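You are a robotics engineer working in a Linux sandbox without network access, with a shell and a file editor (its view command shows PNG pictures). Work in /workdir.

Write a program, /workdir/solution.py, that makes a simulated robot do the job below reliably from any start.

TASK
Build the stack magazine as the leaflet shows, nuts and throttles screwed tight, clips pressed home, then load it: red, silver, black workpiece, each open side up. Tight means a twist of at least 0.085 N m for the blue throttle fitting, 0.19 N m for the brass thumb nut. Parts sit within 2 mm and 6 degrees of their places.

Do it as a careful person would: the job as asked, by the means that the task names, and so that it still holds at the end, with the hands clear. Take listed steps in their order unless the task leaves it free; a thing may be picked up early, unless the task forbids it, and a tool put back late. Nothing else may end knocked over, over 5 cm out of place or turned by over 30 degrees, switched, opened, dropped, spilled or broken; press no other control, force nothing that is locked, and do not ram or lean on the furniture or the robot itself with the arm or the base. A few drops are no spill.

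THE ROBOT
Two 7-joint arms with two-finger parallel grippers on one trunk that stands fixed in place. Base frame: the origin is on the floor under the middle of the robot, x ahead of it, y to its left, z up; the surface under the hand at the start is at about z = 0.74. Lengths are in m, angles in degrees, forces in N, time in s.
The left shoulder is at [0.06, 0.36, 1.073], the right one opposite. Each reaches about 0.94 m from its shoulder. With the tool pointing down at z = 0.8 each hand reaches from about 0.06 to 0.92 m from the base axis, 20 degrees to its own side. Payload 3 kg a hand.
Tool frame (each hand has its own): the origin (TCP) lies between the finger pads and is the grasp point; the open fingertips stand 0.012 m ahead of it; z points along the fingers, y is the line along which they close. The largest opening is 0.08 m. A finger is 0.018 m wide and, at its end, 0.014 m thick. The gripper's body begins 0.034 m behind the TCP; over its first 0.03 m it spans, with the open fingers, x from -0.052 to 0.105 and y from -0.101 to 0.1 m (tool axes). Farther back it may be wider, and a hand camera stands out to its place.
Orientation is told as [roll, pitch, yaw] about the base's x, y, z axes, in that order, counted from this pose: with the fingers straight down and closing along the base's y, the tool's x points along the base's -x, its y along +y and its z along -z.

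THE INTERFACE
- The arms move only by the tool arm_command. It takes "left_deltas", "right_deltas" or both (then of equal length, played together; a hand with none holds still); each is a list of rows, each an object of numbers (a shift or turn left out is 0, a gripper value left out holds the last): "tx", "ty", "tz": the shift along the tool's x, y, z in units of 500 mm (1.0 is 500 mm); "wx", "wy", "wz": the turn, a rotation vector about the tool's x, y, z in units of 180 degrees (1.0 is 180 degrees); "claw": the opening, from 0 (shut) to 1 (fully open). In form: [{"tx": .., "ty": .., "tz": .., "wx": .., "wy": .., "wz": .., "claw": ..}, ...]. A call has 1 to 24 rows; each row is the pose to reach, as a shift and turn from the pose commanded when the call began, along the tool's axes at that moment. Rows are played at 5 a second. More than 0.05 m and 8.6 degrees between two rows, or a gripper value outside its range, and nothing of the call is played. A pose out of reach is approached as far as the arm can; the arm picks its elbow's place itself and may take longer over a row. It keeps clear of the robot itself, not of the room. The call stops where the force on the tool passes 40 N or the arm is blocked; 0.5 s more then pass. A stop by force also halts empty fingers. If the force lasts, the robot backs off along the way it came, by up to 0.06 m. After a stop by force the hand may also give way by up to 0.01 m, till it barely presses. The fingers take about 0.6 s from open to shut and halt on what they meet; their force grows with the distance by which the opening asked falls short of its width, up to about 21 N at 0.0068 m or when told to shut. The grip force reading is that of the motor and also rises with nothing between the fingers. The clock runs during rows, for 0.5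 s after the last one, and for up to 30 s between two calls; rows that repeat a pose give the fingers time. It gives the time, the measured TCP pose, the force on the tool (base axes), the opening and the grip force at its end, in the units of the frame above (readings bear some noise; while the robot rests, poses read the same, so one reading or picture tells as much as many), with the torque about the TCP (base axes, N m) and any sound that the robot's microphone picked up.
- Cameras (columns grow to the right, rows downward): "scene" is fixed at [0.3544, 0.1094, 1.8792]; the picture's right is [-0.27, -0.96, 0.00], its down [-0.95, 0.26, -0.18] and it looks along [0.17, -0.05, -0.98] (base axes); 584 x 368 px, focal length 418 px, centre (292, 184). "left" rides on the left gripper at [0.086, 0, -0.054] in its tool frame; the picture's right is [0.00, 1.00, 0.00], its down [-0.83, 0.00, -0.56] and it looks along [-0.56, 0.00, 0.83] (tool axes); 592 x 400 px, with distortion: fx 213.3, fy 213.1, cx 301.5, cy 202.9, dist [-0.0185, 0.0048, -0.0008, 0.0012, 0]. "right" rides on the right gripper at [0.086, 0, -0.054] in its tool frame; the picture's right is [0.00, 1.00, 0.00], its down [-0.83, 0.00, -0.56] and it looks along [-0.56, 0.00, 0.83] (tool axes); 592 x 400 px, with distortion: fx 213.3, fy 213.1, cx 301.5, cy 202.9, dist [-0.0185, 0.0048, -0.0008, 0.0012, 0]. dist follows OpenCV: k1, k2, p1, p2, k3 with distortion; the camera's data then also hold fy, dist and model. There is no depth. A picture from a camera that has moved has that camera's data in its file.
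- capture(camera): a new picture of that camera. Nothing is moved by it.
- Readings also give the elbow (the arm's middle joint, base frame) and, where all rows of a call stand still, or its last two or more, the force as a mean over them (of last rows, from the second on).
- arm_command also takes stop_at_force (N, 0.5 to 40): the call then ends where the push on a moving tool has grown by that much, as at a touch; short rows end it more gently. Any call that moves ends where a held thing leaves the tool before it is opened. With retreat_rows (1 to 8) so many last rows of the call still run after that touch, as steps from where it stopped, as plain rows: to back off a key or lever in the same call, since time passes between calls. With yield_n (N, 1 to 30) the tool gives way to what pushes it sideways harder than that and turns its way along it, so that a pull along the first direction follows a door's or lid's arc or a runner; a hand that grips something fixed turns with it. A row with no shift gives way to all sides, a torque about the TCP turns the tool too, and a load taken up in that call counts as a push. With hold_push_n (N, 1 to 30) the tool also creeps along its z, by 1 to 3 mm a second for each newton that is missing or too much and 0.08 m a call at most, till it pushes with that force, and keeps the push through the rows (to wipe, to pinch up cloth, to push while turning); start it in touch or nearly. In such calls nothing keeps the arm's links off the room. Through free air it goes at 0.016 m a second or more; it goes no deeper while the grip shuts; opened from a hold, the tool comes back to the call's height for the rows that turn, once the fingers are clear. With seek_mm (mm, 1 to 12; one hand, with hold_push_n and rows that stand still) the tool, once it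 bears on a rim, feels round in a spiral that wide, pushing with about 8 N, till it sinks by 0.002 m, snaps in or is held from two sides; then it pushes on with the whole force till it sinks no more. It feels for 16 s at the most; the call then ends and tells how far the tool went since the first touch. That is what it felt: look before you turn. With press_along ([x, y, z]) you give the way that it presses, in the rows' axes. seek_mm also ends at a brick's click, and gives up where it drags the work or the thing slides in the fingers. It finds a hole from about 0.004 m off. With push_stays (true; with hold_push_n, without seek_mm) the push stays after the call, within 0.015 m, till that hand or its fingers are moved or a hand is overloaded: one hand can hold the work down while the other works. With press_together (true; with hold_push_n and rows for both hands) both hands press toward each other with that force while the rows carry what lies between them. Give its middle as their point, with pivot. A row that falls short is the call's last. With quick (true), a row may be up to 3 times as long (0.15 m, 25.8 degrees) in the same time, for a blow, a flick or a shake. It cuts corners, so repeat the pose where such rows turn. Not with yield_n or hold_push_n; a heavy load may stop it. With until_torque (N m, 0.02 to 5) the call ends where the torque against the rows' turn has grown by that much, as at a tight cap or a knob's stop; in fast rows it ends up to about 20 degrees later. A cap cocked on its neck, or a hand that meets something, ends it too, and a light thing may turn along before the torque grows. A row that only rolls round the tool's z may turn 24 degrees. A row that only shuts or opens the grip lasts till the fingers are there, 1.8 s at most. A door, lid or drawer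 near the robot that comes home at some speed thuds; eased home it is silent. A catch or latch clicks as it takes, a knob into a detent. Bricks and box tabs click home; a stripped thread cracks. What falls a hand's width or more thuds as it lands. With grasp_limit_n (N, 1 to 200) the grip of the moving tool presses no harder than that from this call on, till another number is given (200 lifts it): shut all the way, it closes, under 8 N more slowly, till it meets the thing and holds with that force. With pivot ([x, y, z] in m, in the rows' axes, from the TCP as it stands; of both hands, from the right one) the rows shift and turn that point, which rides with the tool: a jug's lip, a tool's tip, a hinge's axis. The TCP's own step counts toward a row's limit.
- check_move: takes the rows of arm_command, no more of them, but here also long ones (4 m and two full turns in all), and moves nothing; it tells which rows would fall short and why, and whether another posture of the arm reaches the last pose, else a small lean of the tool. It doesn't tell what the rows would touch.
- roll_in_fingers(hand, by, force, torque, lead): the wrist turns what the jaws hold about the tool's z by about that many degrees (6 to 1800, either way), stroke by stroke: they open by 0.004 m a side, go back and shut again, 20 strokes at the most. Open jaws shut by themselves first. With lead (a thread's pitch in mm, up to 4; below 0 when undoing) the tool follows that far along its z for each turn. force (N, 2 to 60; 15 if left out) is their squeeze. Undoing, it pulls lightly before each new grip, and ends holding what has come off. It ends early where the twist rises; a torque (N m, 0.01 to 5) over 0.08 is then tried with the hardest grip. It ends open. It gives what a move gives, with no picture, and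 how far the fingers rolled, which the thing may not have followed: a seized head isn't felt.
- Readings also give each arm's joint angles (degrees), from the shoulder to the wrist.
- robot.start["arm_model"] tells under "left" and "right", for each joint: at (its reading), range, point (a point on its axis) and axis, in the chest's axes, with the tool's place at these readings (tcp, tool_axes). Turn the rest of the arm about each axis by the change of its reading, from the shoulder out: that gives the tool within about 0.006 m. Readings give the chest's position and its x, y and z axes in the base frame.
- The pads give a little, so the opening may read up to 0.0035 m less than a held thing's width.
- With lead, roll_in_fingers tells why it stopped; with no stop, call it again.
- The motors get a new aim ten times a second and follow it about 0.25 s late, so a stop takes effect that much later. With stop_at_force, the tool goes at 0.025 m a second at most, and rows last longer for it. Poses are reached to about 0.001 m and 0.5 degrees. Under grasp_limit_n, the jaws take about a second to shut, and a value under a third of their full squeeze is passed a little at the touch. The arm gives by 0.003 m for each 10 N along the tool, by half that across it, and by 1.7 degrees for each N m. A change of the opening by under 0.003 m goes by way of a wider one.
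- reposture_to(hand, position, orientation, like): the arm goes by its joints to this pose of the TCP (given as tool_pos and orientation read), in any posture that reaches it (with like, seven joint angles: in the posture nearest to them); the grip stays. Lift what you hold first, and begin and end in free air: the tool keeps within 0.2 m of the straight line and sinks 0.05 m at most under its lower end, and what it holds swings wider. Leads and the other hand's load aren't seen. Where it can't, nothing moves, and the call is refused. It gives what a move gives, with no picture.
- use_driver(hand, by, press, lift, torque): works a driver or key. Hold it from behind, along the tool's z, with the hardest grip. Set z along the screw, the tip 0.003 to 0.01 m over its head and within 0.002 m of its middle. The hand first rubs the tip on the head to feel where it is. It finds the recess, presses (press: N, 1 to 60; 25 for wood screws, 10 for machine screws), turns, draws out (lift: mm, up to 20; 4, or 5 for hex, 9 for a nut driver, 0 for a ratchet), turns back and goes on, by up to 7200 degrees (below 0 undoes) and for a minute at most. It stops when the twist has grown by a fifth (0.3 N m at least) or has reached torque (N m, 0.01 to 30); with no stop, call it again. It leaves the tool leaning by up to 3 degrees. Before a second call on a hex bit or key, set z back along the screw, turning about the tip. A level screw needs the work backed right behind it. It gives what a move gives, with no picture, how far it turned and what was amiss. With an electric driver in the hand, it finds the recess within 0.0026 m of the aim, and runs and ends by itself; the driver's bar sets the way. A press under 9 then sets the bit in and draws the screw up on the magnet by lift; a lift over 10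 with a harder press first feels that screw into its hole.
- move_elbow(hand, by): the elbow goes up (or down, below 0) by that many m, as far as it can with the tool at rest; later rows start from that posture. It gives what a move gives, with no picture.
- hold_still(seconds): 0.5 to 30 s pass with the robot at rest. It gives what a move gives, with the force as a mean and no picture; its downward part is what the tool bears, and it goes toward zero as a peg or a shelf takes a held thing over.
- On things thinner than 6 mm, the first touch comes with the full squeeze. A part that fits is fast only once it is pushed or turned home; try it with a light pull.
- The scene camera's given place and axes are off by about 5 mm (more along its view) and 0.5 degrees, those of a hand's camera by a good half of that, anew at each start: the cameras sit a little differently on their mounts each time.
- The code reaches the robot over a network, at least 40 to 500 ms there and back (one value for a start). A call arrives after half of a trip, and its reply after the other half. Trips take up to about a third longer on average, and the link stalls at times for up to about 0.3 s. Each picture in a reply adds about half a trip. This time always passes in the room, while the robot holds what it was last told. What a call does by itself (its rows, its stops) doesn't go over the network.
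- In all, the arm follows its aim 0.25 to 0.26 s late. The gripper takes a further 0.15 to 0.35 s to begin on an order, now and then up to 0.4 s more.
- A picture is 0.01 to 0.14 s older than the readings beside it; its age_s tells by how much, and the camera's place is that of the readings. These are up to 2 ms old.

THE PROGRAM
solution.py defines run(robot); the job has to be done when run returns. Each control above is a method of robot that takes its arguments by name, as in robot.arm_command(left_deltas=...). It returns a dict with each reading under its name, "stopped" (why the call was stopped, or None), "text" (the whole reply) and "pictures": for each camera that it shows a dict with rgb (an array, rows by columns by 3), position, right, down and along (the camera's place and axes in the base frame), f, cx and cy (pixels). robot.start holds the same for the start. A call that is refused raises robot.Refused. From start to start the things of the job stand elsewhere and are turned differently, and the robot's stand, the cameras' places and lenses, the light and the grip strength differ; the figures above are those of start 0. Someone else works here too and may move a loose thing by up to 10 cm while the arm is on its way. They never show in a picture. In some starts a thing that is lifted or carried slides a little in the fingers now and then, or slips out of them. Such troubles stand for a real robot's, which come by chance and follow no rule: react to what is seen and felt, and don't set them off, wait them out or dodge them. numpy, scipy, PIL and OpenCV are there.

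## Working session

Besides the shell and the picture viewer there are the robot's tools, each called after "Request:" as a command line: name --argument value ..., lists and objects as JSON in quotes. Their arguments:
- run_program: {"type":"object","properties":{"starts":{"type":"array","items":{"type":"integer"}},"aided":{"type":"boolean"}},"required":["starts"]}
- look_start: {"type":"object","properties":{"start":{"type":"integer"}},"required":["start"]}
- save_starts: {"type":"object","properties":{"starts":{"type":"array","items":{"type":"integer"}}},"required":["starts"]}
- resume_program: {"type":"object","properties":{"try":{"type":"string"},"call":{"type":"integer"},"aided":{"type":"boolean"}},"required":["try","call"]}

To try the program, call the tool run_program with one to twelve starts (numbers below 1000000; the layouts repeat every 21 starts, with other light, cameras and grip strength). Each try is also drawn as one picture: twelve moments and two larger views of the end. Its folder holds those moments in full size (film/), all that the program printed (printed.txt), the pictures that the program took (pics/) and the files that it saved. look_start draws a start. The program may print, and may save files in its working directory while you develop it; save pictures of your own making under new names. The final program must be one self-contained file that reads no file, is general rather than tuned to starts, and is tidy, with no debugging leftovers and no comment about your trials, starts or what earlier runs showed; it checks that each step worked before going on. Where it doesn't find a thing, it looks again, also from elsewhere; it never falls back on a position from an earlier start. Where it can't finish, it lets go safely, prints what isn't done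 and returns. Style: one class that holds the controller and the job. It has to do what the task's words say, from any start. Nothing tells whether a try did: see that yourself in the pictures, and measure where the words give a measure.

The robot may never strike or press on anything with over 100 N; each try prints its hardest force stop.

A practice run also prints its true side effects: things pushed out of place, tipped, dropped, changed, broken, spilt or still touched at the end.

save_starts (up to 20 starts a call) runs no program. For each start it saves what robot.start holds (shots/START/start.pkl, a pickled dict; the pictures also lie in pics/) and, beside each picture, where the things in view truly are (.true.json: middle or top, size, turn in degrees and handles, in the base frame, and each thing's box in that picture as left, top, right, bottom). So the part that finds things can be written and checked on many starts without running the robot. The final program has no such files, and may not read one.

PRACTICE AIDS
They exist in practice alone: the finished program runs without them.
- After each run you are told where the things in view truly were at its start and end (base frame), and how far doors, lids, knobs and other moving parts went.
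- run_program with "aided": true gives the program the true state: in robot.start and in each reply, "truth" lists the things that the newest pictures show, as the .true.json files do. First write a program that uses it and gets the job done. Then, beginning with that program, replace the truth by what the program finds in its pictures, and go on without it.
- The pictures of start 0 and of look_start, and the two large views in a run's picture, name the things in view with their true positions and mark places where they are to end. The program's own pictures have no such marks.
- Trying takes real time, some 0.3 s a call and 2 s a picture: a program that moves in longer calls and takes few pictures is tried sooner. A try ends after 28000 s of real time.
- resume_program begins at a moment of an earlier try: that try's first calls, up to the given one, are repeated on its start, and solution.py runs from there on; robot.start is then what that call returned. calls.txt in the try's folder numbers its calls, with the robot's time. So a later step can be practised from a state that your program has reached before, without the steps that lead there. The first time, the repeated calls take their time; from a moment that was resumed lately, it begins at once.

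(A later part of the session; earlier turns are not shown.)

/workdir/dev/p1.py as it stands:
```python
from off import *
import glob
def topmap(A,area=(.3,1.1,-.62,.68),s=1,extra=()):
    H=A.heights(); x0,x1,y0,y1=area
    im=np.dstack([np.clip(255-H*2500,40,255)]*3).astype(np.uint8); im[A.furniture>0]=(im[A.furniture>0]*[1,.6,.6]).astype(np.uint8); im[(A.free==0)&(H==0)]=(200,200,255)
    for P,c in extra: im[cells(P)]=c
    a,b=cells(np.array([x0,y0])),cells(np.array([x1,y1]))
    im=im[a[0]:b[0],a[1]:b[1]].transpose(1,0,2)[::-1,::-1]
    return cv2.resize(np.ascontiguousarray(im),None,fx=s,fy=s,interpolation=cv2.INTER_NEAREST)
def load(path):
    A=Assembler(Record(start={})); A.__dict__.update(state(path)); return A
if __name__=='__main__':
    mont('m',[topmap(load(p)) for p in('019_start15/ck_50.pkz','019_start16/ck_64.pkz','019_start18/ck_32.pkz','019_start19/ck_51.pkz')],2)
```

```bash
cd /workdir/dev; sed -n 1,360p src/d_job.py
```

```text
class Assembler:
    """Drives both arms through the leaflet's steps and keeps track of where every loose part is."""

    def __init__(self, robot):
        self.robot = robot
        self.readings = dict(robot.start)
        self.mounts = {hand: MOUNT.copy() for hand in HANDS}
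        self.tones = {}
        self.parts, self.done = [], []
        self.furniture = np.zeros(SPOTS.shape[:2], np.float32)
        self.plate = self.free = self.load = None
        self.clips_home = 0

    # ------------------------------------------------------------ arms

    def call(self, control, **arguments):
        """Works one of the robot's controls; counts the clips that snap in or pop out, and notices a lost load."""
        reply = getattr(self.robot, control)(**arguments)
        self.readings.update(reply)
        sounds = str(reply.get("heard", ""))
        self.clips_home += sounds.count("snap") - sounds.count("pop")
        if self.load and self.gap(self.load.hand) < self.load.width - 0.006:
            part, self.load = self.load, None
            part.frame, part.lost = self.tool(part.hand) @ part.held, True
            raise RuntimeError(f"the {part.name} slipped out of the fingers")
        return reply

    def tool(self, hand):
        rotation = Rotation.from_euler("xyz", self.readings[f"{hand}_orientation"], degrees=True).as_matrix()
        return pose(self.readings[f"{hand}_tool_pos"], rotation) @ DOWN

    def gap(self, hand):
        return self.readings[f"{hand}_finger_gap"]

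    def play(self, paths, gap=None, **options):
        """Sends each hand along its poses, counted from where it is measured to be; False if the call was stopped."""
        origins = {hand: self.tool(hand) for hand in paths}
        for first in range(0, len(next(iter(paths.values()))), 24):
            rows = {}
            for hand, path in paths.items():
                goals = path[first:first + 24]
                steps = [untwist(inv(origins[hand]) @ goal) / np.repeat([0.5, np.pi], 3) for goal in goals]
                rows[f"{hand}_deltas"] = [dict(zip(("tx", "ty", "tz", "wx", "wy", "wz"), map(float, s))) for s in steps]
                if gap is not None:
                    rows[f"{hand}_deltas"][0]["claw"] = float(np.clip(gap / 0.08, 0, 1))
                origins[hand] = goals[-1]
            stopped = self.call("arm_command", **rows, **options)["stopped"]
            if stopped or any(norm((self.tool(hand) - origins[hand])[:3, 3]) > 0.015 for hand in paths):
                return False
        return True

    def line(self, hand, goal, stride):
        start = self.tool(hand)
        way, spin = (goal - start)[:3, 3], untwist(inv(start) @ goal)[3:]
        count = int(max(norm(way) / stride, np.degrees(norm(spin)) / 6)) + 1
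        return [shift(*way * k / count) @ start @ twist(np.r_[0, 0, 0, spin * k / count]) for k in range(1, count + 1)]

    def move(self, hand, goal, stride=0.015, **options):
        return self.play({hand: self.line(hand, goal, stride)}, **options)

    def lift(self, hand, height, stride=0.015, **options):
        return self.move(hand, raised(self.tool(hand), height), stride, **options)

    def set_gap(self, hand, gap):
        self.play({hand: [self.tool(hand)]}, gap)

    def heights(self, *without):
        return with_parts(self.furniture, [p for p in self.parts if not any(p is other for other in without)])

    def follow_route(self, hand, goal, gap=None):
        """An empty hand goes high over the table; one that carries a part goes lower and more slowly."""
        points, floor, stride = hand_points(round(max(self.gap(hand), gap or 0), 3)), 0.08, 0.04
        if self.load and self.load.hand == hand:
            points, floor, stride = np.r_[points, apply(self.load.held, skin(self.load.shape, 0.008))], 0.025, 0.025
        heights = np.maximum(padded(self.heights(self.load))[-1], TABLE + floor)
        return self.play({hand: route(hand, self.tool(hand), goal, points, heights, stride)}, gap)

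    def travel(self, hand, goal, gap=None):
        """Takes the hand to a pose, over and round whatever is in the way; an arm that is wound up is unwound first."""
        for attempt in range(3):
            if attempt or abs(self.readings[f"{hand}_joint angles"][2]) > 75:
                aloft = tool_at((0.62, 0.3 * side_of(hand), 1.05), (0, 0, 0), 0)
                self.lift(hand, 0.04)
                self.follow_route(hand, aloft)
                self.call("reposture_to", hand=hand, position=aloft[:3, 3].tolist(), orientation=[0, 0, 0],
                          like=[0, 10, 0, 115, 0, 55, 0])
            if self.follow_route(hand, goal, gap):
                return
        raise RuntimeError(f"the {hand} arm was held up on its way")

    def park(self, hand):
        rest = tool_at((0.58, 0.56 * side_of(hand), 1.05), (0, 0, 0), 0)
        if norm((self.tool(hand) - rest)[:3, 3]) > 0.03:
            self.travel(hand, rest)

    def approach(self, hand, goal):
        """Clears the other arm away and takes this one's open hand to the goal."""
        self.park(other_hand(hand))
        self.travel(hand, goal, None if self.load else 0.08)

    # ------------------------------------------------------------ eyes

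    def look(self, hand):
        picture = self.robot.capture(camera=hand)["pictures"][hand]
        axes = np.array([picture["right"], picture["down"], picture["along"]]).T
        told = pose(picture["position"], Rotation.from_matrix(axes).as_matrix()) @ inv(MOUNT)
        apart = untwist(inv(told) @ self.tool(hand))
        image = cv2.GaussianBlur(np.float32(picture["rgb"]), (0, 0), 0.6)
        view = Record(hand=hand, tool=told @ twist(apart / 2 * (norm(apart[:3]) < 0.0015)), mount=self.mounts[hand],
                      gap=self.gap(hand), image=image, level=float(np.median(image)), fx=picture["f"],
                      fy=picture.get("fy", picture["f"]), cx=picture["cx"], cy=picture["cy"],
                      dist=picture.get("dist", np.zeros(5)))
        if hand in self.tones:
            label_colours(view, self.tones[hand])
        return view

    def look_from(self, hand, point, yaw):
        """A view with the fingers straight down at this point, or as near to it as the arm reaches."""
        goal = tool_at(point, (0, 0, 0), yaw)
        while stretch(hand, goal) > 0.69:
            goal = shift(-0.01) @ goal
        self.approach(hand, goal)
        return self.look(hand)

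    def look_down(self, hand, point):
        """A view with the camera itself at this point and the fingers straight down."""
        tools = [shift(*point) @ turn("z", yaw) @ DOWN @ shift(*-MOUNT[:3, 3]) for yaw in range(0, 360, 15)]
        maps = padded(self.heights())
        self.approach(hand, min(tools, key=lambda tool: (pose_cost(hand, tool, hand_points(0.08), maps), stretch(hand, tool))))
        return self.look(hand)

    def look_round(self, point):
        """Three views of the table round a point."""
        hand = self.load.hand if self.load else nearer_hand(point)
        x, y = max(point[0], 0.42), np.clip(point[1], -0.45, 0.45)
        return [self.look_from(hand, (x + ahead, y + aside, TABLE + 0.17), 0)
                for ahead, aside in ((-0.03, 0.09), (0.07, 0), (-0.03, -0.09))]

    def scan(self):
        """Views of the whole table, from both hands at once."""
        views = []
        for x, y in ((0.38, 0.42), (0.38, 0.17), (0.58, 0.17), (0.76, 0.17), (0.76, 0.41), (0.58, 0.42)):
            paths = {hand: self.line(hand, tool_at((x, y * side_of(hand), 1.045), (0, 0, 0), 0), 0.04) for hand in HANDS}
            rows = max(map(len, paths.values())) + 1
            self.play({hand: path + path[-1:] * (rows - len(path)) for hand, path in paths.items()})
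            views += [self.look(hand) for hand in HANDS]
        return views

    def others(self, part):
        return [p for p in self.parts if p is not part and not p.lost and distance(p.frame, part.frame) < 0.35]

    def search(self, part, views, area, stances, count=3, levels=(0,), hints=()):
        """Places that look like the part, the likeliest first: in the area, in these stances and at these levels."""
        others = [p for p in self.parts if p is not part and not p.lost]
        below = np.float32(with_parts(np.zeros_like(self.furniture), [p for p in others if p.carrier is not part]))
        below, nearby = cv2.erode(below, disc(1)), cv2.dilate(below, disc(6))
        cell, guesses = 0.002 if KINDS[part.name].grips else 0.004, [(0.5, hint) for hint in hints]
        for stance, level in product(stances, levels):
            guesses += match_shape(part.shape, raised(stance, level), views, area,
                                   KINDS[part.name].period if upright(stance) else 360, count - bool(level), cell,
                                   lambda spots: nearby[cells(spots)] > level - 0.01)
        if part.name in ("pusher", "sensor"):
            guesses += [(score, turned_about(part.shape, frame)) for score, frame in guesses]
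        taken = [p.frame for p in others if p.name == part.name]
        taken += [self.plate.frame @ step.seat for step in self.done if step.name == part.name]
        found = []
        for score, guess in guesses:
            frame = laid_on(part.shape, guess, below) if len(levels) > 1 else guess
            propped = len(levels) > 1 and (bounds(part.shape, frame)[0][2] > TABLE + 0.001 or np.abs(frame[2, :3]).max() < 0.9999)
            trial = rate(part, frame, nearest_views(views, frame), PROPPED if propped else slack_of(frame), others)
            points = apply(trial.frame, skin(part.shape, 0.01))
            sunk = TABLE + np.median(below[cells(points)]) - points[:, 2].min() > 0.006
            misses = sum(norm((trial.frame - place)[:3, 3]) < 0.008 for place in part.misses)
            trial.score = score - 0.15 * (int(propped) + (not upright(frame)) + 2 * sunk + misses)
            if all(norm((trial.frame - place)[:3, 3]) > 0.012 for place in taken):
                found.append(trial)
        return sorted(found, key=lambda trial: -trial.merit - trial.score)

    def survey(self):
        """Finds all parts and obstacles, and how each camera sits on its hand."""
        views = self.scan()
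        for hand in HANDS:
            self.tones[hand] = table_tone([view for view in views if view.hand == hand])
        for view in views:
            label_colours(view, self.tones[view.hand])
        self.parts = []
        self.plate = self.enlist("plate", views)
        if self.plate.lost:
            raise RuntimeError("the plate is not to be seen")
        self.furniture, self.free = map_furniture(views, self.parts, self.plate)
        x, y = self.plate.frame[:2, 3]
        for hand, (yaw, aside) in product(HANDS, ((75, 0.11), (0, 0.1), (-75, 0.15))):
            views.append(self.look_from(hand, (x - 0.01, y + aside * side_of(hand), 0.88), yaw * side_of(hand)))
        calibrate(self.mounts, self.parts, views, (10, 10, 8, 6, 4, 3, 2.5))
        holder = self.enlist("holder", views)
        self.parts += [new_part("reed", holder.frame @ shift(x, 0, 0.021), holder) for x in (-0.023, 0.023)]
        for name in KINDS:
            for _ in range(KINDS[name].count - sum(part.name == name for part in self.parts)):
                self.enlist(name, views)
        self.find_lost()
        seen = [part for part in self.parts if not part.lost]
        calibrate(self.mounts, [p for p in seen if p.name in ("plate", "rail", "bridge", "stop")], views, (3, 2.5, 2.5))
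        self.furniture, self.free = map_furniture(views, seen, self.plate)

    def enlist(self, name, views):
        """Adds a part of this kind to the known ones, as lost if the views don't show it clearly."""
        part = new_part(name, shift(*np.reshape(WORK_AREA, (2, 2)).mean(1), TABLE))
        found = self.search(part, views, WORK_AREA, [np.eye(4)], KINDS[name].count + 2)
        part.lost = not found or found[0].merit + found[0].score < LIKELY
        part.frame = found[0].frame if found else part.frame
        self.parts.append(part)
        return part

    def settle(self, part, frame):
        """Takes note of a part's place, and of that of the parts that it carries."""
        for rider in self.parts:
            if rider.carrier is part:
                rider.frame, rider.lost = frame @ inv(part.frame) @ rider.frame, False
        part.frame, part.lost = frame, False

    def locate(self, part):
        """Looks for a part that is not where it was: first round that place, then over the whole table."""
        views = self.look_round(part.frame[:3, 3])
        if part.carrier:
            carriers = self.search(part.carrier, views, around(part.carrier.frame, 0.15), [np.eye(4)])
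            if carriers and carriers[0].merit > LIKELY and distance(carriers[0].frame, part.carrier.frame) > 0.004:
                return self.settle(part.carrier, carriers[0].frame)
        stances, hints = [np.eye(4)], []
        if KINDS[part.name].grips:
            stances = rests(part.name)
            hints = [shift(x, y) @ part.frame for x, y in product((0, -0.009, 0.009), repeat=2) if self.lies_on_plate(part)]
        levels = LEVELS if KINDS[part.name].grips else (0,)
        found = self.search(part, views, around(part.frame, 0.2), stances, 3, levels, hints)
        if not found or found[0].merit + found[0].score < SURE:
            for hand in HANDS:
                self.park(hand)
            found += self.search(part, views + self.scan(), WORK_AREA, stances, 3, levels)
        best = max(found, key=lambda trial: trial.merit + trial.score, default=None)
        if best and best.merit + best.score > LIKELY:
            part.confirmed = distance(part.frame, best.frame) < 0.005
            part.carrier = part.carrier if part.confirmed else None
            self.settle(part, best.frame)

    def find_lost(self):
        for part in self.parts:
            if part.lost:
                self.locate(part)
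        if self.plate.lost:
            raise RuntimeError("the plate is not to be seen")

    def recognise(self, part, view):
        """Takes the part's exact place from a close view; False if the view doesn't show it there."""
        others, frame = self.others(part), part.frame
        kept = rate(part, frame, [view], slack_of(frame), others)
        nearby = self.search(part, [view], around(frame, 0.05), [shift(*-frame[:2, 3], -TABLE) @ frame], 1)
        best = max([kept] + [trial for trial in nearby if trial.merit > kept.merit + 0.1], key=lambda trial: trial.merit)
        if best.support < (0.4 if upright(frame) else 0.25) or best.colour < 0.3:
            part.lost = True
            part.misses.append(frame)
            return False
        if part.name == "sensor" and upright(best.frame) and arrow_skew(best, view) > 0:
            best.frame = best.frame @ turn("z", 180)
        if part.name.endswith("workpiece"):
            best.frame = open_end_found(best, view)
        self.settle(part, best.frame)
        return True

    def check_neighbours(self, part, view):
        """Marks the parts near this one as lost if the view shows that they are gone; True if all are in place."""
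        gone = [other for other in self.others(part) if distance(other.frame, part.frame) < 0.2
                and not other.confirmed and vanished(other, view, self.others(other))]
        for other in gone:
            other.lost = True
        return not gone

    def track_plate(self, view):
        """Takes the plate's place from a view, or looks for it if it has been moved; False in that case."""
        trial = rate(self.plate, self.plate.frame, [view], (4, 4, 0, 0, 0, 2), self.others(self.plate))
        if trial.support < 0.5 or distance(trial.frame, self.plate.frame) > 0.002:
            again = [rate(self.plate, trial.frame @ nudge, [view], (4, 4, 0, 0, 0, 2), self.others(self.plate)) for nudge in NUDGES]
            trial = max([trial] + again, key=lambda trial: trial.support)
        if trial.support < 0.3:
            self.plate.lost = True
            self.find_lost()
            return False
        self.settle(self.plate, trial.frame)
        return True

    # ------------------------------------------------------------ planning

    def target(self, step):
        """Where the step's part is to be let go, in the base frame."""
        return raised(self.plate.frame @ step.seat, step.fall)

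    def picks(self, part, maps):
        """The ways to take a part up as it lies; slanted jaws are a last resort."""
        index = rest_of(part.name, part.frame)
        found = holds(part.name, part.frame, product(HANDS, grips(part.name, index)), maps)
        if not found or found[0].cost > found[0].grip.cost + LOOSE_GRIP:
            slanted = holds(part.name, part.frame, product(HANDS, grips(part.name, index, True)), maps)
            found += [hold for hold in slanted if swings_free(part, hold, maps)]
        return sorted(found, key=lambda hold: hold.cost)

    def places(self, step, maps, ways=None):
        """The ways to hold the step's part at its place, by default those with a firm grip."""
        ways = [way for way in grips(step.name, 0) if way.cost < LOOSE_GRIP] if ways is None else ways
        return holds(step.name, self.target(step), product(HANDS, ways), maps)

    def free_spots(self, part, rest, heights, shun):
        """Frames on the bare table where the part could rest, each with a cost for being crowded or out of the way."""
        room = cv2.distanceTransform(np.uint8((heights == 0) & (self.free > 0)), cv2.DIST_L2, 3) * CELL
        footprint, found = skin(part.shape, 0.01), []
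        yaws = range(0, (KINDS[part.name].period or 1) if upright(rest) else 360, 30)
        for x, y in product(np.arange(0.34, 0.82, 0.02), np.arange(-0.4, 0.41, 0.02)):
            place = shift(x, y, TABLE)
            if room[cells(place[:3, 3])] < 0.02 or (shun and distance(place, shun.frame) < 0.18):
                continue
            way = distance(place, part.frame) + distance(place, self.plate.frame)
            far = max(max(norm(place[:2, 3] - shoulder(hand)[:2]) for hand in HANDS) - 0.74, 0)
            for spot in (place @ turn("z", yaw) @ rest for yaw in yaws):
                space = room[cells(apply(spot, footprint))].min()
                if space > 0.012:
                    found.append((spot, 0.04 / min(space, 0.03) + 3 * way + 10 * far))
        found.sort(key=lambda item: item[1])
        return found[:30] + found[30::max(len(found) // 120, 1)]

    def plan_relay(self, part, picks, rest, seconds=(), shun=None):
        """How to set the part down on the table as in `rest`, where one of the second holds can take it up again."""
        heights = self.heights(part)
        maps, plans = padded(heights), []
        for spot, crowding in self.free_spots(part, rest, heights, shun) if picks else ():
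            onward = min((second.cost + take.cost for second in seconds
                          for take in holds(part.name, spot, [(second.hand, second.grip)], maps)), default=np.inf)
            for pick in best_of_each_hand(picks) if onward < np.inf or not seconds else ():
                for put in holds(part.name, spot, [(pick.hand, pick.grip)], maps, taking=False):
                    cost = pick.cost + put.cost - put.grip.cost + crowding + (onward if seconds else 0)
                    plans.append(Record(cost=cost + KINDS[part.name].relay, part=part, hold=pick, spot=spot))
        return cheapest(plans)

    def plan_aside(self, part, shun):
        """How to move a part as it lies to a free spot, away from another one."""
        rest = rests(part.name)[rest_of(part.name, part.frame)]
        return self.plan_relay(part, self.picks(part, padded(self.heights(part))), rest, shun=shun)

    def plan_righting(self, part, step, maps):
        """How to give a toppled part a quarter turn, or to move it to where there is room for that."""
        index = rest_of(part.name, part.frame)
        turned, turning = quarter_turn(part.name, index)
        turns = holds(part.name, part.frame, product(HANDS, turning), maps)
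        places = self.places(step, maps, turning) if upright(turned) and not (KINDS[part.name].period or step.fall) else []
        seconds = [Record(hand=hand, grip=way, cost=20) for hand, way in product(HANDS, turning)]
        return (direct_plan(part, turns, places) or self.plan_relay(part, turns, turned)
                or self.plan_relay(part, self.picks(part, maps), rests(part.name)[index], seconds))

    def plan(self, part, step, *without):
        """How to take the part up: for its place in one go, or else for a free spot where it can be gripped anew."""
        maps = padded(self.heights(part, *without))
        if rest_of(part.name, part.frame):
```

```bash
cd /workdir/dev; sed -n 361,720p src/d_job.py
```

```text
            return self.plan_righting(part, step, maps)
        picks, places = self.picks(part, maps), self.places(step, maps)
        for place in places:
            place.cost *= 2
        direct = direct_plan(part, picks, places)
        if not places or (direct and direct.cost < picks[0].cost + places[0].cost + KINDS[part.name].relay + 2):
            return direct
        return cheapest([direct, self.plan_relay(part, picks, np.eye(4), best_of_each_hand(places))])

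    def plan_clearing(self, part, step):
        """How to take a loose part out of the way that keeps the hand from this one or from its place."""
        def apart(other):
            return min(distance(other.frame, part.frame), distance(other.frame, self.target(step)) + 0.05)

        near = [other for other in self.loose() if other is not part and not other.carrier and apart(other) < 0.22]
        plans = []
        for other in sorted(near, key=apart)[:4]:
            after = self.plan(part, step, other)
            plan = after and self.plan_aside(other, part)
            if plan:
                plan.cost += after.cost
                plans.append(plan)
        return cheapest(plans)

    def loose(self):
        return [part for part in self.parts if KINDS[part.name].grips and not part.lost]

    def lies_on_plate(self, part):
        points = apply(inv(self.plate.frame) @ part.frame, skin(part.shape, 0.01))
        return np.any(np.all(np.abs(points[:, :2]) < (0.176, 0.044), 1))

    def next_move(self, step):
        """The best way to get on with the step; what has fallen on the plate comes first."""
        plan = cheapest(self.plan(part, step) if part.name == step.name else self.plan_aside(part, self.plate)
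                        for part in self.loose() if self.lies_on_plate(part))
        if plan:
            return plan
        spares = [part for part in self.loose() if part.name == step.name]
        plan = cheapest(self.plan(part, step) for part in spares)
        if not plan or (plan.cost > AWKWARD and upright(plan.part.frame)):
            plan = cheapest([plan, *(self.plan_clearing(part, step) for part in spares)])
        if not plan:
            raise RuntimeError(f"no hand can get at the {step.name}" if spares else f"no {step.name} is to be seen")
        return plan

    # ------------------------------------------------------------ handling

    def pick(self, part, hold):
        """Grips the part and lifts it; False if a close look or the fingers tell that it lies otherwise than planned."""
        hand, grip = hold.hand, hold.grip
        planned = part.frame @ hold.spin @ grip.approach
        self.approach(hand, raised(planned, 0.06))
        view = self.look(hand)
        if not self.recognise(part, view) or not self.check_neighbours(part, view):
            return False
        spin = min(spins(part.name), key=lambda spin: angle(inv(planned) @ part.frame @ spin @ grip.approach))
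        goal = part.frame @ spin @ grip.approach
        if angle(inv(planned) @ goal) > 12 or distance(planned, goal) > 0.012:
            return False
        self.move(hand, raised(goal, 0.03), gap=grip.gap, stop_at_force=10)
        if self.move(hand, raised(goal, 0.007), 0.005, stop_at_force=6):
            self.move(hand, goal, 0.003, stop_at_force=6)
        if (self.tool(hand) - goal)[2, 3] < 0.003:
            self.set_gap(hand, 0)
        width = self.gap(hand) + 0.001
        if not -0.004 - 0.004 * (not upright(part.frame)) < width - grip.width < 0.004:
            self.set_gap(hand, grip.gap)
            self.lift(hand, 0.06)
            return False
        square = angle(inv(grip.approach) @ grip.pose) < 1
        part.held = inv(self.tool(hand)) @ part.frame @ spin if square else inv(grip.pose)
        part.held[1, 3] = inv(grip.pose)[1, 3]
        part.hand, part.width, part.carrier, part.misses, self.load = hand, width, None, [], part
        self.lift(hand, 0.025, 0.01)
        return True

    def measure_held(self, view):
        """Finds how the held part sits in the fingers, where it may have slid or swung."""
        part, trials = self.load, []
        for slide in SLIDES:
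            guess = view.tool @ slide @ part.held
            trials.append(rate(part, guess, [view], (2, 0.3, 1.5, 1, 3, 1), self.others(part), view.tool))
            trials[-1].merit += 0.08 * (len(trials) == 1)
        part.frame = max(trials, key=lambda trial: trial.merit).frame
        part.held = inv(view.tool) @ part.frame

    def best_spin(self, frame):
        """The turn of the held part at this frame that suits the arm best."""
        part = self.load
        maps, points = padded(self.heights(part)), hand_points(round(part.width + 0.008, 3))
        tools = [(spin, frame @ spin @ inv(part.held)) for spin in spins(part.name)]
        return min(tools, key=lambda item: (pose_cost(part.hand, item[1], points, maps), stretch(part.hand, item[1])
                                            + abs(wrist_turn(part.hand, item[1])) / 1000))[0]

    def release(self):
        part, self.load = self.load, None
        part.frame = self.tool(part.hand) @ part.held
        self.set_gap(part.hand, part.width + 0.008)
        self.withdraw(part.hand)

    def withdraw(self, hand):
        self.lift(hand, 0.03, 0.008)
        self.lift(hand, 0.03, gap=0.08)

    def put_down(self, spot):
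        part, hand = self.load, self.load.hand
        spot = spot @ self.best_spin(spot)
        self.travel(hand, raised(spot @ inv(part.held), 0.025))
        self.measure_held(self.look(hand))
        goal = spot @ inv(part.held)
        room = apply(goal, hand_points(round(part.width, 3)))[:, 2].min() - TABLE - 0.001
        if self.move(hand, raised(goal, 0.006), 0.005, stop_at_force=5):
            self.move(hand, raised(goal, -min(room, 0.005)), 0.002, stop_at_force=3)
        self.release()
        part.frame = shift(*(part.frame - spot)[:2, 3], TABLE - bounds(part.shape, spot)[0][2]) @ spot

    def let_go(self):
        """Sets a part that is still in the hand down on a free spot."""
        part = self.load
        if part:
            self.lift(part.hand, KINDS[part.name].entry + 0.01, 0.01)
            grip = Record(pose=inv(part.held), gap=round(part.width + 0.008, 3), cost=0)
            rest = rests(part.name)[rest_of(part.name, self.tool(part.hand) @ part.held)]
            plan = self.plan_relay(part, [Record(hand=part.hand, grip=grip, cost=0)], rest)
            if not plan:
                raise RuntimeError(f"there is no room to set the {part.name} down")
            self.put_down(plan.spot)

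    def draw_plate_near(self):
        """Pulls the bare plate toward the robot by a stud, as long as a hand would be cramped at one of its places."""
        for _ in range(2):
            maps = padded(with_parts(self.furniture, [self.plate]))
            if self.done or all(any(place.cost < CRAMPED for place in self.places(step, maps)) for step in LEAFLET):
                return
            stud = self.plate.frame @ shift(*STUD)
            ways = [grip(np.eye(4), (0, 19, yaw, 12, 0), pitch) for yaw, pitch in product(range(0, 360, 45), PITCHES)]
            for hold in holds("plate", stud, product(HANDS, ways), padded(self.heights()))[:1]:
                hand, goal = hold.hand, stud @ hold.grip.pose
                self.approach(hand, raised(goal, 0.06))
                self.move(hand, goal, 0.005, gap=hold.grip.gap, stop_at_force=6)
                self.set_gap(hand, 0)
                self.move(hand, shift(-0.022) @ self.tool(hand), 0.003, stop_at_force=25)
                self.plate.frame = shift(*(self.tool(hand) - goal)[:2, 3]) @ self.plate.frame
                self.set_gap(hand, hold.grip.gap)
                self.withdraw(hand)
                self.plate.lost = True
                self.find_lost()

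    def fetch(self, step):
        """Gets a part for this step into a hand, in a grip that will do at its place."""
        for _ in range(12):
            self.find_lost()
            plan = self.next_move(step)
            if self.pick(plan.part, plan.hold):
                if plan.spot is None:
                    return plan.part
                self.put_down(plan.spot)
        raise RuntimeError(f"the {step.name} could not be picked up")

    # ------------------------------------------------------------ the job

    def exact_target(self, step, view):
        """The step's target, moved along with the part that it lies on, as the view shows that one."""
        if not step.base:
            return self.target(step)
        base = next(done for done in self.done if done.name == step.base)
        rest = Record(shape=assembly([done for done in self.done if done is not base and not done.fall]), frame=self.plate.frame)
        frame = self.plate.frame @ base.seat
        trial = rate(new_part(base.name, frame), frame, [view], (1, 1, 0, 0, 0, 0.5), [rest, self.load])
        return (trial.frame @ inv(frame) if trial.support > 0.35 else np.eye(4)) @ self.target(step)

    def line_up(self, step):
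        """Brings the held part just over its place and returns the tool's pose at which it would be there."""
        part, hand, entry = self.load, self.load.hand, KINDS[step.name].entry
        for _ in range(4):
            spin = self.best_spin(self.target(step))
            above = raised(self.target(step) @ spin @ inv(part.held), entry + 0.02)
            if distance(above, self.tool(hand)) < 0.01 and angle(inv(above) @ self.tool(hand)) < 10:
                self.move(hand, above, 0.008)
            else:
                self.travel(hand, above)
            view = self.look(hand)
            self.measure_held(view)
            if self.track_plate(view):
                goal = self.exact_target(step, view) @ spin @ inv(part.held)
                if distance(goal, above) < 0.006 and angle(inv(goal) @ above) < 4:
                    self.move(hand, raised(goal, entry + 0.009), 0.004)
                    self.move(hand, raised(goal, entry + 0.003), 0.002)
                    return goal
        raise RuntimeError(f"the {step.name} could not be lined up")

    def insert(self, step):
        """Lowers the held part into its place by feel and lets it go there."""
        hand, kind = self.load.hand, KINDS[step.name]

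        def short():
            return (self.tool(hand) - goal)[2, 3]

        def snapped():
            return kind.clips and self.clips_home > clips_before

        for _ in range(3):
            goal, clips_before = raised(self.line_up(step), kind.thread), self.clips_home
            self.move(hand, raised(goal, 0 if step.fall else -0.005), 0.003, stop_at_force=5)
            for _ in range(2):
                if short() > 0.002 and not snapped():
                    self.play({hand: [self.tool(hand)] * 3}, hold_push_n=6 if step.fall else 10, seek_mm=3,
                              press_along=(-self.tool(hand)[2, :3]).tolist())
            if kind.clips and not snapped() and short() < kind.entry - 0.002:
                self.lift(hand, -short() - 0.008, 0.003, stop_at_force=18)
            if snapped() or short() < (0.002 if kind.clips or kind.thread else kind.entry - 0.003):
                if step.name == "pusher" and short() < 0.002:
                    self.centre(step)
                return self.release()
            self.lift(hand, kind.entry + 0.005 - short(), 0.006)
        raise RuntimeError(f"the {step.name} would not go in")

    def centre(self, step):
        """Shifts a held part that has play in its place to the middle of it."""
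        part, hand = self.load, self.load.hand
        self.lift(hand, 0.005, 0.003)
        view = self.look(hand)
        self.measure_held(view)
        self.track_plate(view)
        goal = self.target(step) @ inv(part.held)
        self.move(hand, raised(goal, 0.002), 0.002, stop_at_force=5)
        self.move(hand, raised(goal, -0.003), 0.002, stop_at_force=4)

    def secure_clips(self):
        """If a clip has popped, presses the clipped parts down with shut fingers until it has snapped home again."""
        clipped = [step for step in self.done if KINDS[step.name].clips]
        for step in clipped:
            if self.clips_home >= len(clipped):
                break
            frame = self.plate.frame @ step.seat
            top = top_view(SHAPES[step.name], np.eye(4), np.zeros((1, 1, 2)))[1].item() / MM
            pushes = [grip(np.eye(4), (0, top + 4, yaw, 0, 0), pitch) for yaw, pitch in product((0, 90, 180, 270), PITCHES)]
            for hold in holds(step.name, frame, product(HANDS, pushes), padded(self.heights()))[:1]:
                goal = frame @ hold.spin @ hold.grip.pose
                self.approach(hold.hand, raised(goal, 0.04))
                self.move(hold.hand, raised(goal, 0.008), 0.008, gap=0, stop_at_force=6)
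                self.move(hold.hand, raised(goal, -0.01), 0.002, stop_at_force=12)
                self.withdraw(hold.hand)
        self.clips_home = len(clipped)

    def straddle(self, part, hand, height):
        """Brings the open fingers down round a nut or a throttle; returns how much higher they stay if they must lean."""
        point = np.r_[part.frame[:2, 3], height]
        outward = np.cross(point - shoulder(hand), UP)
        leans = [np.radians(degrees) * outward / norm(outward) for degrees in range(15)]
        lean = next((lean for lean in leans if stretch(hand, tool_at(point, lean, 0)) < 0.708), leans[-1])
        goal = raised(tool_at(point, lean, middle_yaw(hand, point)), 0.02 * norm(lean))
        self.approach(hand, raised(goal, 0.03))
        self.move(hand, raised(goal, 0.012), 0.005, gap=(KINDS[part.name].grips[0][3] + 14) * MM, stop_at_force=6)
        self.move(hand, goal, 0.003, stop_at_force=6)
        return goal[2, 3] - height

    def screw(self, part, step):
        """Turns a nut or a throttle on its thread until the twist has twice reached its torque; returns the hand."""
        kind, hand, seat = KINDS[part.name], nearer_hand(part.frame[:3, 3]), self.target(step)[2, 3]
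        self.secure_clips()
        stops, spare = 0, self.straddle(part, hand, seat + kind.turn_at + kind.thread / 2)
        for _ in range(int(kind.thread / (2 * LEAD * MM)) + 6):
            height = seat + kind.turn_at + max(part.frame[2, 3] - seat, 0) / 2 + spare
            for _ in range(2):
                if abs(height - self.tool(hand)[2, 3]) > 0.0006:
                    self.lift(hand, height - self.tool(hand)[2, 3], 0.002, stop_at_force=6)
            start, clips_before = self.tool(hand), self.clips_home
            reply = self.call("roll_in_fingers", hand=hand, by=720, force=60, torque=kind.torque, lead=LEAD)
            drift, told = shift(*(self.tool(hand) - start)[:2, 3]), reply["stopped"] or ""
            self.plate.frame = drift @ self.plate.frame
            part.frame = raised(drift @ part.frame, -float(reply.get("fingers rolled", 0)) / 360 * LEAD * MM)
            slip = re.search(r"at about ([\d.]+) N m", told)
            stops += "torque asked for" in told or bool(slip and float(slip[1]) >= 0.9 * kind.torque)
            amiss = told and not slip and "torque asked for" not in told
            if stops == 2 or amiss or self.clips_home < clips_before:
                break
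        self.set_gap(hand, (kind.grips[0][3] + 14) * MM)
        self.withdraw(hand)
        if stops < 2:
            raise RuntimeError(f"the {part.name} did not come tight")
        return hand

    def inspect(self, part, step, hand, highest=0.0):
        """Checks with the camera that the part sits at its place, or at most this much over it."""
        view = self.look_down(hand, self.target(step)[:3, 3] + 0.114 * UP) if step.fall else self.look(hand)
        self.track_plate(view)
        seat, others = self.plate.frame @ step.seat, [] if step.fall else self.others(part)
        trials = [rate(part, raised(seat, rise), [view], (1.5, 1.5, 2, 1.5, 1.5, 2), others)
                  for rise in (highest, 0, 0.004, 0.008)]
        best = max(trials, key=lambda trial: trial.merit + 0.1 * (trial is trials[0]))
        part.lost = best.colour < 0.3 or (best.support < 0.4 and not step.fall)
        if part.lost:
            raise RuntimeError(f"the {part.name} did not stay in its place")
        part.frame = best.frame
        off = max(distance(best.frame, seat), best.frame[2, 3] - seat[2, 3] - highest)
        if best.support > 0.35 and off > (0.012 if step.fall else 0.0025):
            raise RuntimeError(f"the {part.name} does not sit home")

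    def in_place(self, step):
        """A part that already sits in the step's place, or on its thread there, after an earlier attempt."""
        point, thread = self.target(step)[:3, 3], KINDS[step.name].thread
        for part in self.parts:
            if part.name == step.name and distance(part.frame, self.target(step)) < 0.03:
                hand = nearer_hand(point)
                self.look_from(hand, point + UP * (0.09 + thread), middle_yaw(hand, point))
                with suppress(RuntimeError):
                    self.inspect(part, step, hand, thread)
                    return part
        return None

    def mount(self, step):
        part, thread = self.in_place(step), KINDS[step.name].thread
        if not part:
            part = self.fetch(step)
            self.insert(step)
            self.inspect(part, step, part.hand, thread)
        if thread:
            self.inspect(part, step, self.screw(part, step))
        self.parts = [other for other in self.parts if other is not part]
        self.done.append(step)
        self.plate.shape = assembly([done for done in self.done if not done.fall])

    def persist(self, task, *arguments):
        """Does a task, and after a mishap puts down what is held and tries again."""
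        for attempts_left in reversed(range(ATTEMPTS)):
            try:
                self.let_go()
                return task(*arguments)
            except (RuntimeError, self.robot.Refused):
                if not attempts_left:
                    raise

    def run(self):
        try:
            self.persist(self.survey)
            self.persist(self.draw_plate_near)
            for step in LEAFLET[len(self.done):]:
                self.persist(self.mount, step)
                self.persist(self.secure_clips)
            print("The magazine is built and loaded.")
        except (RuntimeError, self.robot.Refused) as trouble:
            print(f"Stopped: {trouble}. Not done: {', '.join(step.name for step in LEAFLET[len(self.done):])}.")
        for hand in HANDS:
            with suppress(RuntimeError, self.robot.Refused):
                self.persist(self.park, hand)


def run(robot):
    Assembler(robot).run()
```

```bash
cd /workdir/dev; cat src/z_dev.py; cat e0.py; cat mk.py; cat j.sh; cat c9.py; export OMP_NUM_THREADS=1 OPENBLAS_NUM_THREADS=1; python -m pyflakes ../solution.py 2>&1 | head
```

```text
# ======== development harness (not part of the final program)
import pickle, zlib, base64, time as _time, traceback, sys as _sys
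np.set_printoptions(suppress=True, linewidth=200, precision=1)
DEV = Record(n=0, views=[], truth={}, last={}, log=open('log.txt', 'w'), job=open('job.txt', 'w'), t=0, cap=2400, A=None, rates=[])
def say(*a):
    print(f'[{DEV.n}]', *a, file=DEV.log, flush=True)
def job(*a):
    say('##', *a); print(f'[{DEV.n}]', *a, file=DEV.job, flush=True)
def mm(T): return untwist(T) * [1e3, 1e3, 1e3, 57.296, 57.296, 57.296]
class Proxy:
    def __init__(s, r): s._r = r; s.start = r.start; s.Refused = r.Refused
    def __getattr__(s, name):
        def f(**k):
            DEV.n += 1
            if DEV.t > DEV.cap: raise SystemError('time cap')
            try: r = getattr(s._r, name)(**k)
            except s.Refused as e:
                job('!REFUSED', name, str(e)[:200]); raise
            DEV.t = r.get('time', DEV.t)
            for t in r.get('truth', []) or []: DEV.truth.setdefault(t['name'], []).append((DEV.n, t['centre'], t.get('yaw'), t.get('tilt')))
            if name not in ('capture',):
                h = k.get('hand') or ('left' if 'left_deltas' in k else 'right')
                opts = {a: b for a, b in k.items() if 'deltas' not in a and a not in ('press_along', 'hand')}
                rows = k.get(h + '_deltas', [])
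                if rows and 'claw' in rows[0]: opts['gap'] = round(rows[0]['claw'] * 80, 1)
                known = ('time', 'chest', 'stops so far') + tuple(x + y for x in HANDS for y in ('_', ' joints allow'))
                extra = [l for l in r['text'].split('\n') if l.strip() and not l.startswith(known)]
                if h + '_tool_pos' in r:
                    say(f"{r['time']:.0f}s", name[:4], h[0], len(rows), opts or '', 'at', np.array(r[h + '_tool_pos']) * 1e3, np.array(r[h + '_orientation']), 'F', r[h + '_ft_force'], 'M', r[h+'_moment'], 'gap', round(r[h + '_finger_gap'] * 1e3, 1), r[h + '_finger_force'], *extra, '| q', [round(x) for x in r[h + '_joint angles']] if len(rows) > 5 or extra else '')
                else: say(name, r['text'])
                st = r.get('stopped') or ''
                if name == 'roll_in_fingers': job('  roll', r.get('fingers rolled'), r.get('strokes'), np.array(r[h + '_tool_pos']) * 1e3, st[:70], r.get('heard', ''))
                elif 'seek_mm' in k: job('  seek', [v for a, v in r.items() if 'went' in a], st.split(': ', 1)[-1][:60], r.get('heard', ''))
                elif name == 'reposture_to': job('  !reposture', h)
                elif st and 'as much as was asked' not in st: job('  !stop', st[:120], r.get('heard', ''))
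                elif any('out of reach' in l for l in extra): job('  !reach', [l[-110:] for l in extra if 'out of reach' in l])
                elif r.get('heard'): job('  heard', r['heard'])
            return r
        return f
def wrap_method(name, before=None, after=None):
    old = getattr(Assembler, name)
    def new(self, *a, **k):
        if before: before(self, *a)
        try: r = old(self, *a, **k)
        except RuntimeError as e:
            if not getattr(e, 'told', 0): e.told = 1; job('!!', name, e)
            raise
        if after: after(self, r, *a)
        return r
    setattr(Assembler, name, new)
def _looked(self, v, hand):
    v.n = DEV.n
    DEV.views.append(dict(n=DEV.n, hand=hand, tool=v.tool, gap=v.gap, intr=(v.fx, v.fy, v.cx, v.cy, v.dist), parts=[(p.name, p.frame.copy()) for p in self.parts], done=len(self.done), png=cv2.imencode('.png', np.uint8(np.clip(v.image + .5, 0, 255)))[1]))
def where(F): return f'{F[:3, 3] * 1e3} {heading(F):.0f}' + (f' tilt {np.degrees(np.arccos(min(F[2, 2], 1))):.0f}' if F[2, 2] < .9995 else '')
_rate = rate
def rate(part, guess, views, slack, others, pivot=None):
    t = _rate(part, guess, views, slack, others, pivot); t.guess = guess; t.by = _sys._getframe(1).f_code.co_name
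    DEV.rates.append(t); return t
def rated(tag, name, by=None):
    T = [t for t in DEV.rates if t.name == name and (by is None or t.by in by)]
    if T:
        t = max(T, key=lambda t: t.merit); d = mm(inv(T[0].guess) @ t.frame)
        job(f'  {tag} {name} s{t.support:.2f} c{t.colour:.2f}', (f'#{[q is t for q in T].index(True)}' if t is not T[0] else ''), 'd', d)
def clear(*a): DEV.rates = []
def _planned(self, p, step):
    g = p.hold.grip; rel = angle(inv(g.pose) @ g.approach)
    job(f'  plan {p.part.name} {where(p.part.frame)} {p.hold.hand[0]} lean {np.degrees(norm(lean_of(p.part.frame @ p.hold.spin @ g.pose))):.0f} x {g.pose[0, 3] * 1e3:.0f} slant {rel:.0f} cost {p.cost:.0f}', '' if p.spot is None else '-> ' + where(p.spot))
def _surveyed(self, r):
    job('survey', 'lost:', [p.name for p in self.parts if p.lost], 'plate', where(self.plate.frame))
def _enlisted(self, p, name, views):
    t = max([t for t in DEV.rates if t.frame is p.frame] or DEV.rates[:1], key=lambda t: t.merit)
    (job if t.merit + t.score < SURE else say)(f'  enlist {name} {where(p.frame)} m{t.score:.2f} s{t.support:.2f} c{t.colour:.2f}')
def _mount(self, step):
    job(f'== {len(self.done)} {step.name} t={DEV.t:.0f}'); checkpoint(self)
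def _located(self, r, part):
    T = sorted([t for t in DEV.rates if t.name == part.name], key=lambda t: -t.merit - t.score)[:3]
    job('  !located' if not part.lost else '  !NOT located', part.name, where(part.frame), [f'{where(t.frame)} m{t.score:.2f} s{t.support:.2f} c{t.colour:.2f}' for t in T])
def _neigh(self, r, part, view):
    if not r: job('  !neighbours gone', [p.name for p in self.parts if p.lost])
def _picked(self, r, part, hold):
    job('  picked' if r else '  !not picked', f'gap {self.gap(hold.hand) * 1e3:.1f}')
def _lined(self, goal, step): DEV.goal = goal
def _release(self):
    if getattr(DEV, 'goal', None) is not None: job('  release off', (self.tool(self.load.hand) - DEV.goal)[:3, 3] * 1e3)
    DEV.goal = None
wrap_method('look', None, _looked)
wrap_method('survey', None, _surveyed)
wrap_method('enlist', clear, _enlisted)
wrap_method('next_move', None, _planned)
wrap_method('locate', clear, _located)
wrap_method('recognise', clear, lambda s, r, p, v: rated('see' if r else '!unseen', p.name))
wrap_method('check_neighbours', None, _neigh)
wrap_method('measure_held', clear, lambda s, r, v: rated('held', s.load.name))
wrap_method('track_plate', clear, lambda s, r, v: rated('plate' if r else '!plate', 'plate'))
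wrap_method('exact_target', clear, lambda s, r, st, v: rated('base', st.base))
wrap_method('pick', None, _picked)
wrap_method('line_up', None, _lined)
wrap_method('release', _release)
_inspect = Assembler.inspect
def inspect(self, part, *a):
    try: return _inspect(self, part, *a)
    finally: rated('inspect', part.name, ('inspect', '<listcomp>'))
Assembler.inspect = inspect
for _n in ('mount',): wrap_method(_n, _mount)
for _n in ('call', 'travel', 'insert', 'screw', 'fetch', 'let_go', 'secure_clips'): wrap_method(_n)
def checkpoint(self):
    state = {k: v for k, v in self.__dict__.items() if k not in ('robot', 'readings')}
    open(f'ck_{DEV.n}.pkz', 'wb').write(zlib.compress(pickle.dumps(state)))
def devrun(robot, body):
    A = DEV.A = Assembler(Proxy(robot))
    if STATE:
        A.__dict__.update(pickle.loads(zlib.decompress(base64.b85decode(STATE)))); DEV.n = CALL0
        for p in A.parts: p.__dict__.setdefault('confirmed', False)
        Assembler.survey = lambda self: None
    t0 = _time.time()
    try: body(A)
    except Exception: job('!!!CRASH', traceback.format_exc()); print(traceback.format_exc()[-120:])
    finally:
        pickle.dump(dict(views=DEV.views, truth=DEV.truth, mounts=A.mounts, tones=A.tones), open('dev.pkl', 'wb'))
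        job('end', len(A.done), 'sim', A.readings['time'], 'real', round(_time.time() - t0))
def body(A): A.run()
"""mk.py [experiment.py [checkpoint.pkz]] -> ../solution.py ; no args: the clean program"""
import sys,base64,re
s=''.join(open(f'/workdir/dev/src/{f}.py').read() for f in('a_geom','b_see','c_plan','d_job'))
open('/workdir/dev/main.py','w').write(s)
if len(sys.argv)>1:
    s+=open('/workdir/dev/src/z_dev.py').read()
    s+='STATE=%r\nCALL0=%d\n'%((base64.b85encode(open(sys.argv[2],'rb').read()).decode(),int(re.findall(r'ck_(\d+)',sys.argv[2])[0])) if len(sys.argv)>2 else (None,0))
    s+=open(sys.argv[1]).read()+'\ndef run(robot): devrun(robot, body)\n'
open('/workdir/solution.py','w').write(s)
compile(s,'solution.py','exec')
#!/bin/bash
# j.sh RUN PATTERN [from to width]: compact job log
awk -v a=${3:-0} -v b=${4:-99999} '/^\[/{n=substr($1,2)+0} n>=a && n<=b' /workdir/runs/$1/job.txt | grep -E "$2" | sed -E 's/ +/ /g; s/\[ /[/g; s/the twist at the wrist rose to the torque asked for/TIGHT/; s/it turns too hard, or the strokes slip, at about/SLIP/; s/it sank and bears again.*comm/sank/; s/; the commanded pose.*//; s/stopped in row/row/; s/0\.00/.00/g; s/ $//' | cut -c1-${5:-150}
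"""planner dry run: c9.py plain K.. | c9.py drop SEED N"""
from p1 import *
import glob,copy
S={}
for f in sorted(glob.glob('../runs/0[12]*_start*/ck_32.pkz')): S[int(f.split('start')[1].split('/')[0])%21]=f[8:]
def world(k):
    if k in S: return load(S[k])
    parts,H,free=pickle.load(open(f'map{k}.pkl','rb'))
    A=Assembler(Record(start={})); A.parts=[new_part(p.kind,p.frame) for p in parts]; A.furniture=H; A.free=free; A.plate=A.parts[0]
    for p in A.parts:
        if p.name=='reed': p.carrier=[q for q in A.parts if q.name=='holder'][0]
    return A
def desc(pl):
    g=pl.hold.grip; rel=untwist(inv(g.pose)@g.approach); T=pl.part.frame@pl.hold.spin@g.pose
    return f'{pl.hold.hand[0]}{np.degrees(norm(lean_of(T))):.0f}'+(f'x{g.pose[0,3]*1e3:.0f}' if abs(g.pose[0,3])>.02 else '')+(f'S{np.degrees(norm(rel[3:])):.0f}' if norm(rel[3:])>.01 else '')+f'({pl.cost:.0f})'
def dostep(A,st):
    o='';n=0
    if all(p.cost>CRAMPED for p in A.places(st,padded(with_parts(A.furniture,[A.plate])))): A.plate.frame=shift(-.025)@A.plate.frame; o+='DRAW '
    for _ in range(7):
        try: pl=A.next_move(st)
        except RuntimeError: o+='NONE'; pl=Record(part=[p for p in A.parts if p.name==st.name][0]); break
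        o+=(pl.part.name if pl.part.name!=st.name else '')+desc(pl)
        if pl.spot is None: break
        pl.part.frame=pl.spot; pl.part.carrier=None; o+=f'>{rest_of(pl.part.name,pl.spot) or ""} '
    else: o+='LOOP'
    finish(A,st,pl.part); return o
def finish(A,st,part):
    A.parts=[p for p in A.parts if p is not part]; A.done.append(st); A.plate.shape=assembly([d for d in A.done if not d.fall])
if __name__=='__main__':
  if sys.argv[1]=='plain':
    for k in map(int,sys.argv[2:]):
        A=world(k); t0=time.time(); out=[st.name[:4]+':'+dostep(A,st) for st in LEAFLET]
        print(k,round(time.time()-t0),' '.join(o for o in out if '>' in o or 'NONE' in o or 'DRAW' in o or 'S' in o),flush=True)
  else:
    for seed in range(int(sys.argv[2]),int(sys.argv[3])):
        R=np.random.default_rng(seed); k=R.integers(20); A=world(k); i=R.integers(18)
        if k==15: A.plate.frame=shift(-.025)@A.plate.frame
        for st in LEAFLET[:i]: finish(A,st,[p for p in A.parts if p.name==st.name][0])
        st=LEAFLET[i]; part=[p for p in A.parts if p.name==st.name][-1]
        A.parts=[p for p in A.parts if p is part or p.name!=st.name]
        H=A.heights(part); home=part.frame; idx=R.integers(len(rests(st.name)))
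        if st.name in('rail','cylinder','pusher','bridge') and size(st.name,rests(st.name)[idx])[2]>45: idx=0
        for _ in range(200):
            a=R.uniform(0,1)**2; xy=home[:2,3]*(1-a)+a*A.target(st)[:2,3]+R.normal(0,.02,2)
            F=shift(*xy,TABLE)@turn('z',heading(home)+R.normal(0,25) if size(st.name,np.eye(4))[0]>90 else R.uniform(0,360))@rests(st.name)[idx]
            P=apply(F,skin(part.shape,.004)); h=H[cells(P)]
            if h.max()==0 and A.free[cells(P)].all(): break
            if h.max()<.015 and (h>0).mean()>.6: F=raised(F,h.max()); break
        part.frame=F; part.carrier=None; t0=time.time(); o=dostep(A,st)
        print(seed,'L',k,st.name,'rest',idx,np.round(F[:3,3]*1e3),o,f'{time.time()-t0:.0f}s',flush=True)
python3.13: No module named pyflakes
```

```bash
cd /workdir/dev; export OMP_NUM_THREADS=1 OPENBLAS_NUM_THREADS=1; time python c9.py plain 3 2>&1 | tail -30
```

```text
3 14 rail:l0(16)> r0(3) rail:DRAW l20(25)> r10(8) stop:l20S10(38)> r0(5) push:l0(23)> r10(12) sens:l0(14)> r10(4)
real	0m14.538s
user	0m13.850s
sys	0m0.429s
```

```bash
cd /workdir/dev; python mk.py e0.py
```

```text
(no output)
```

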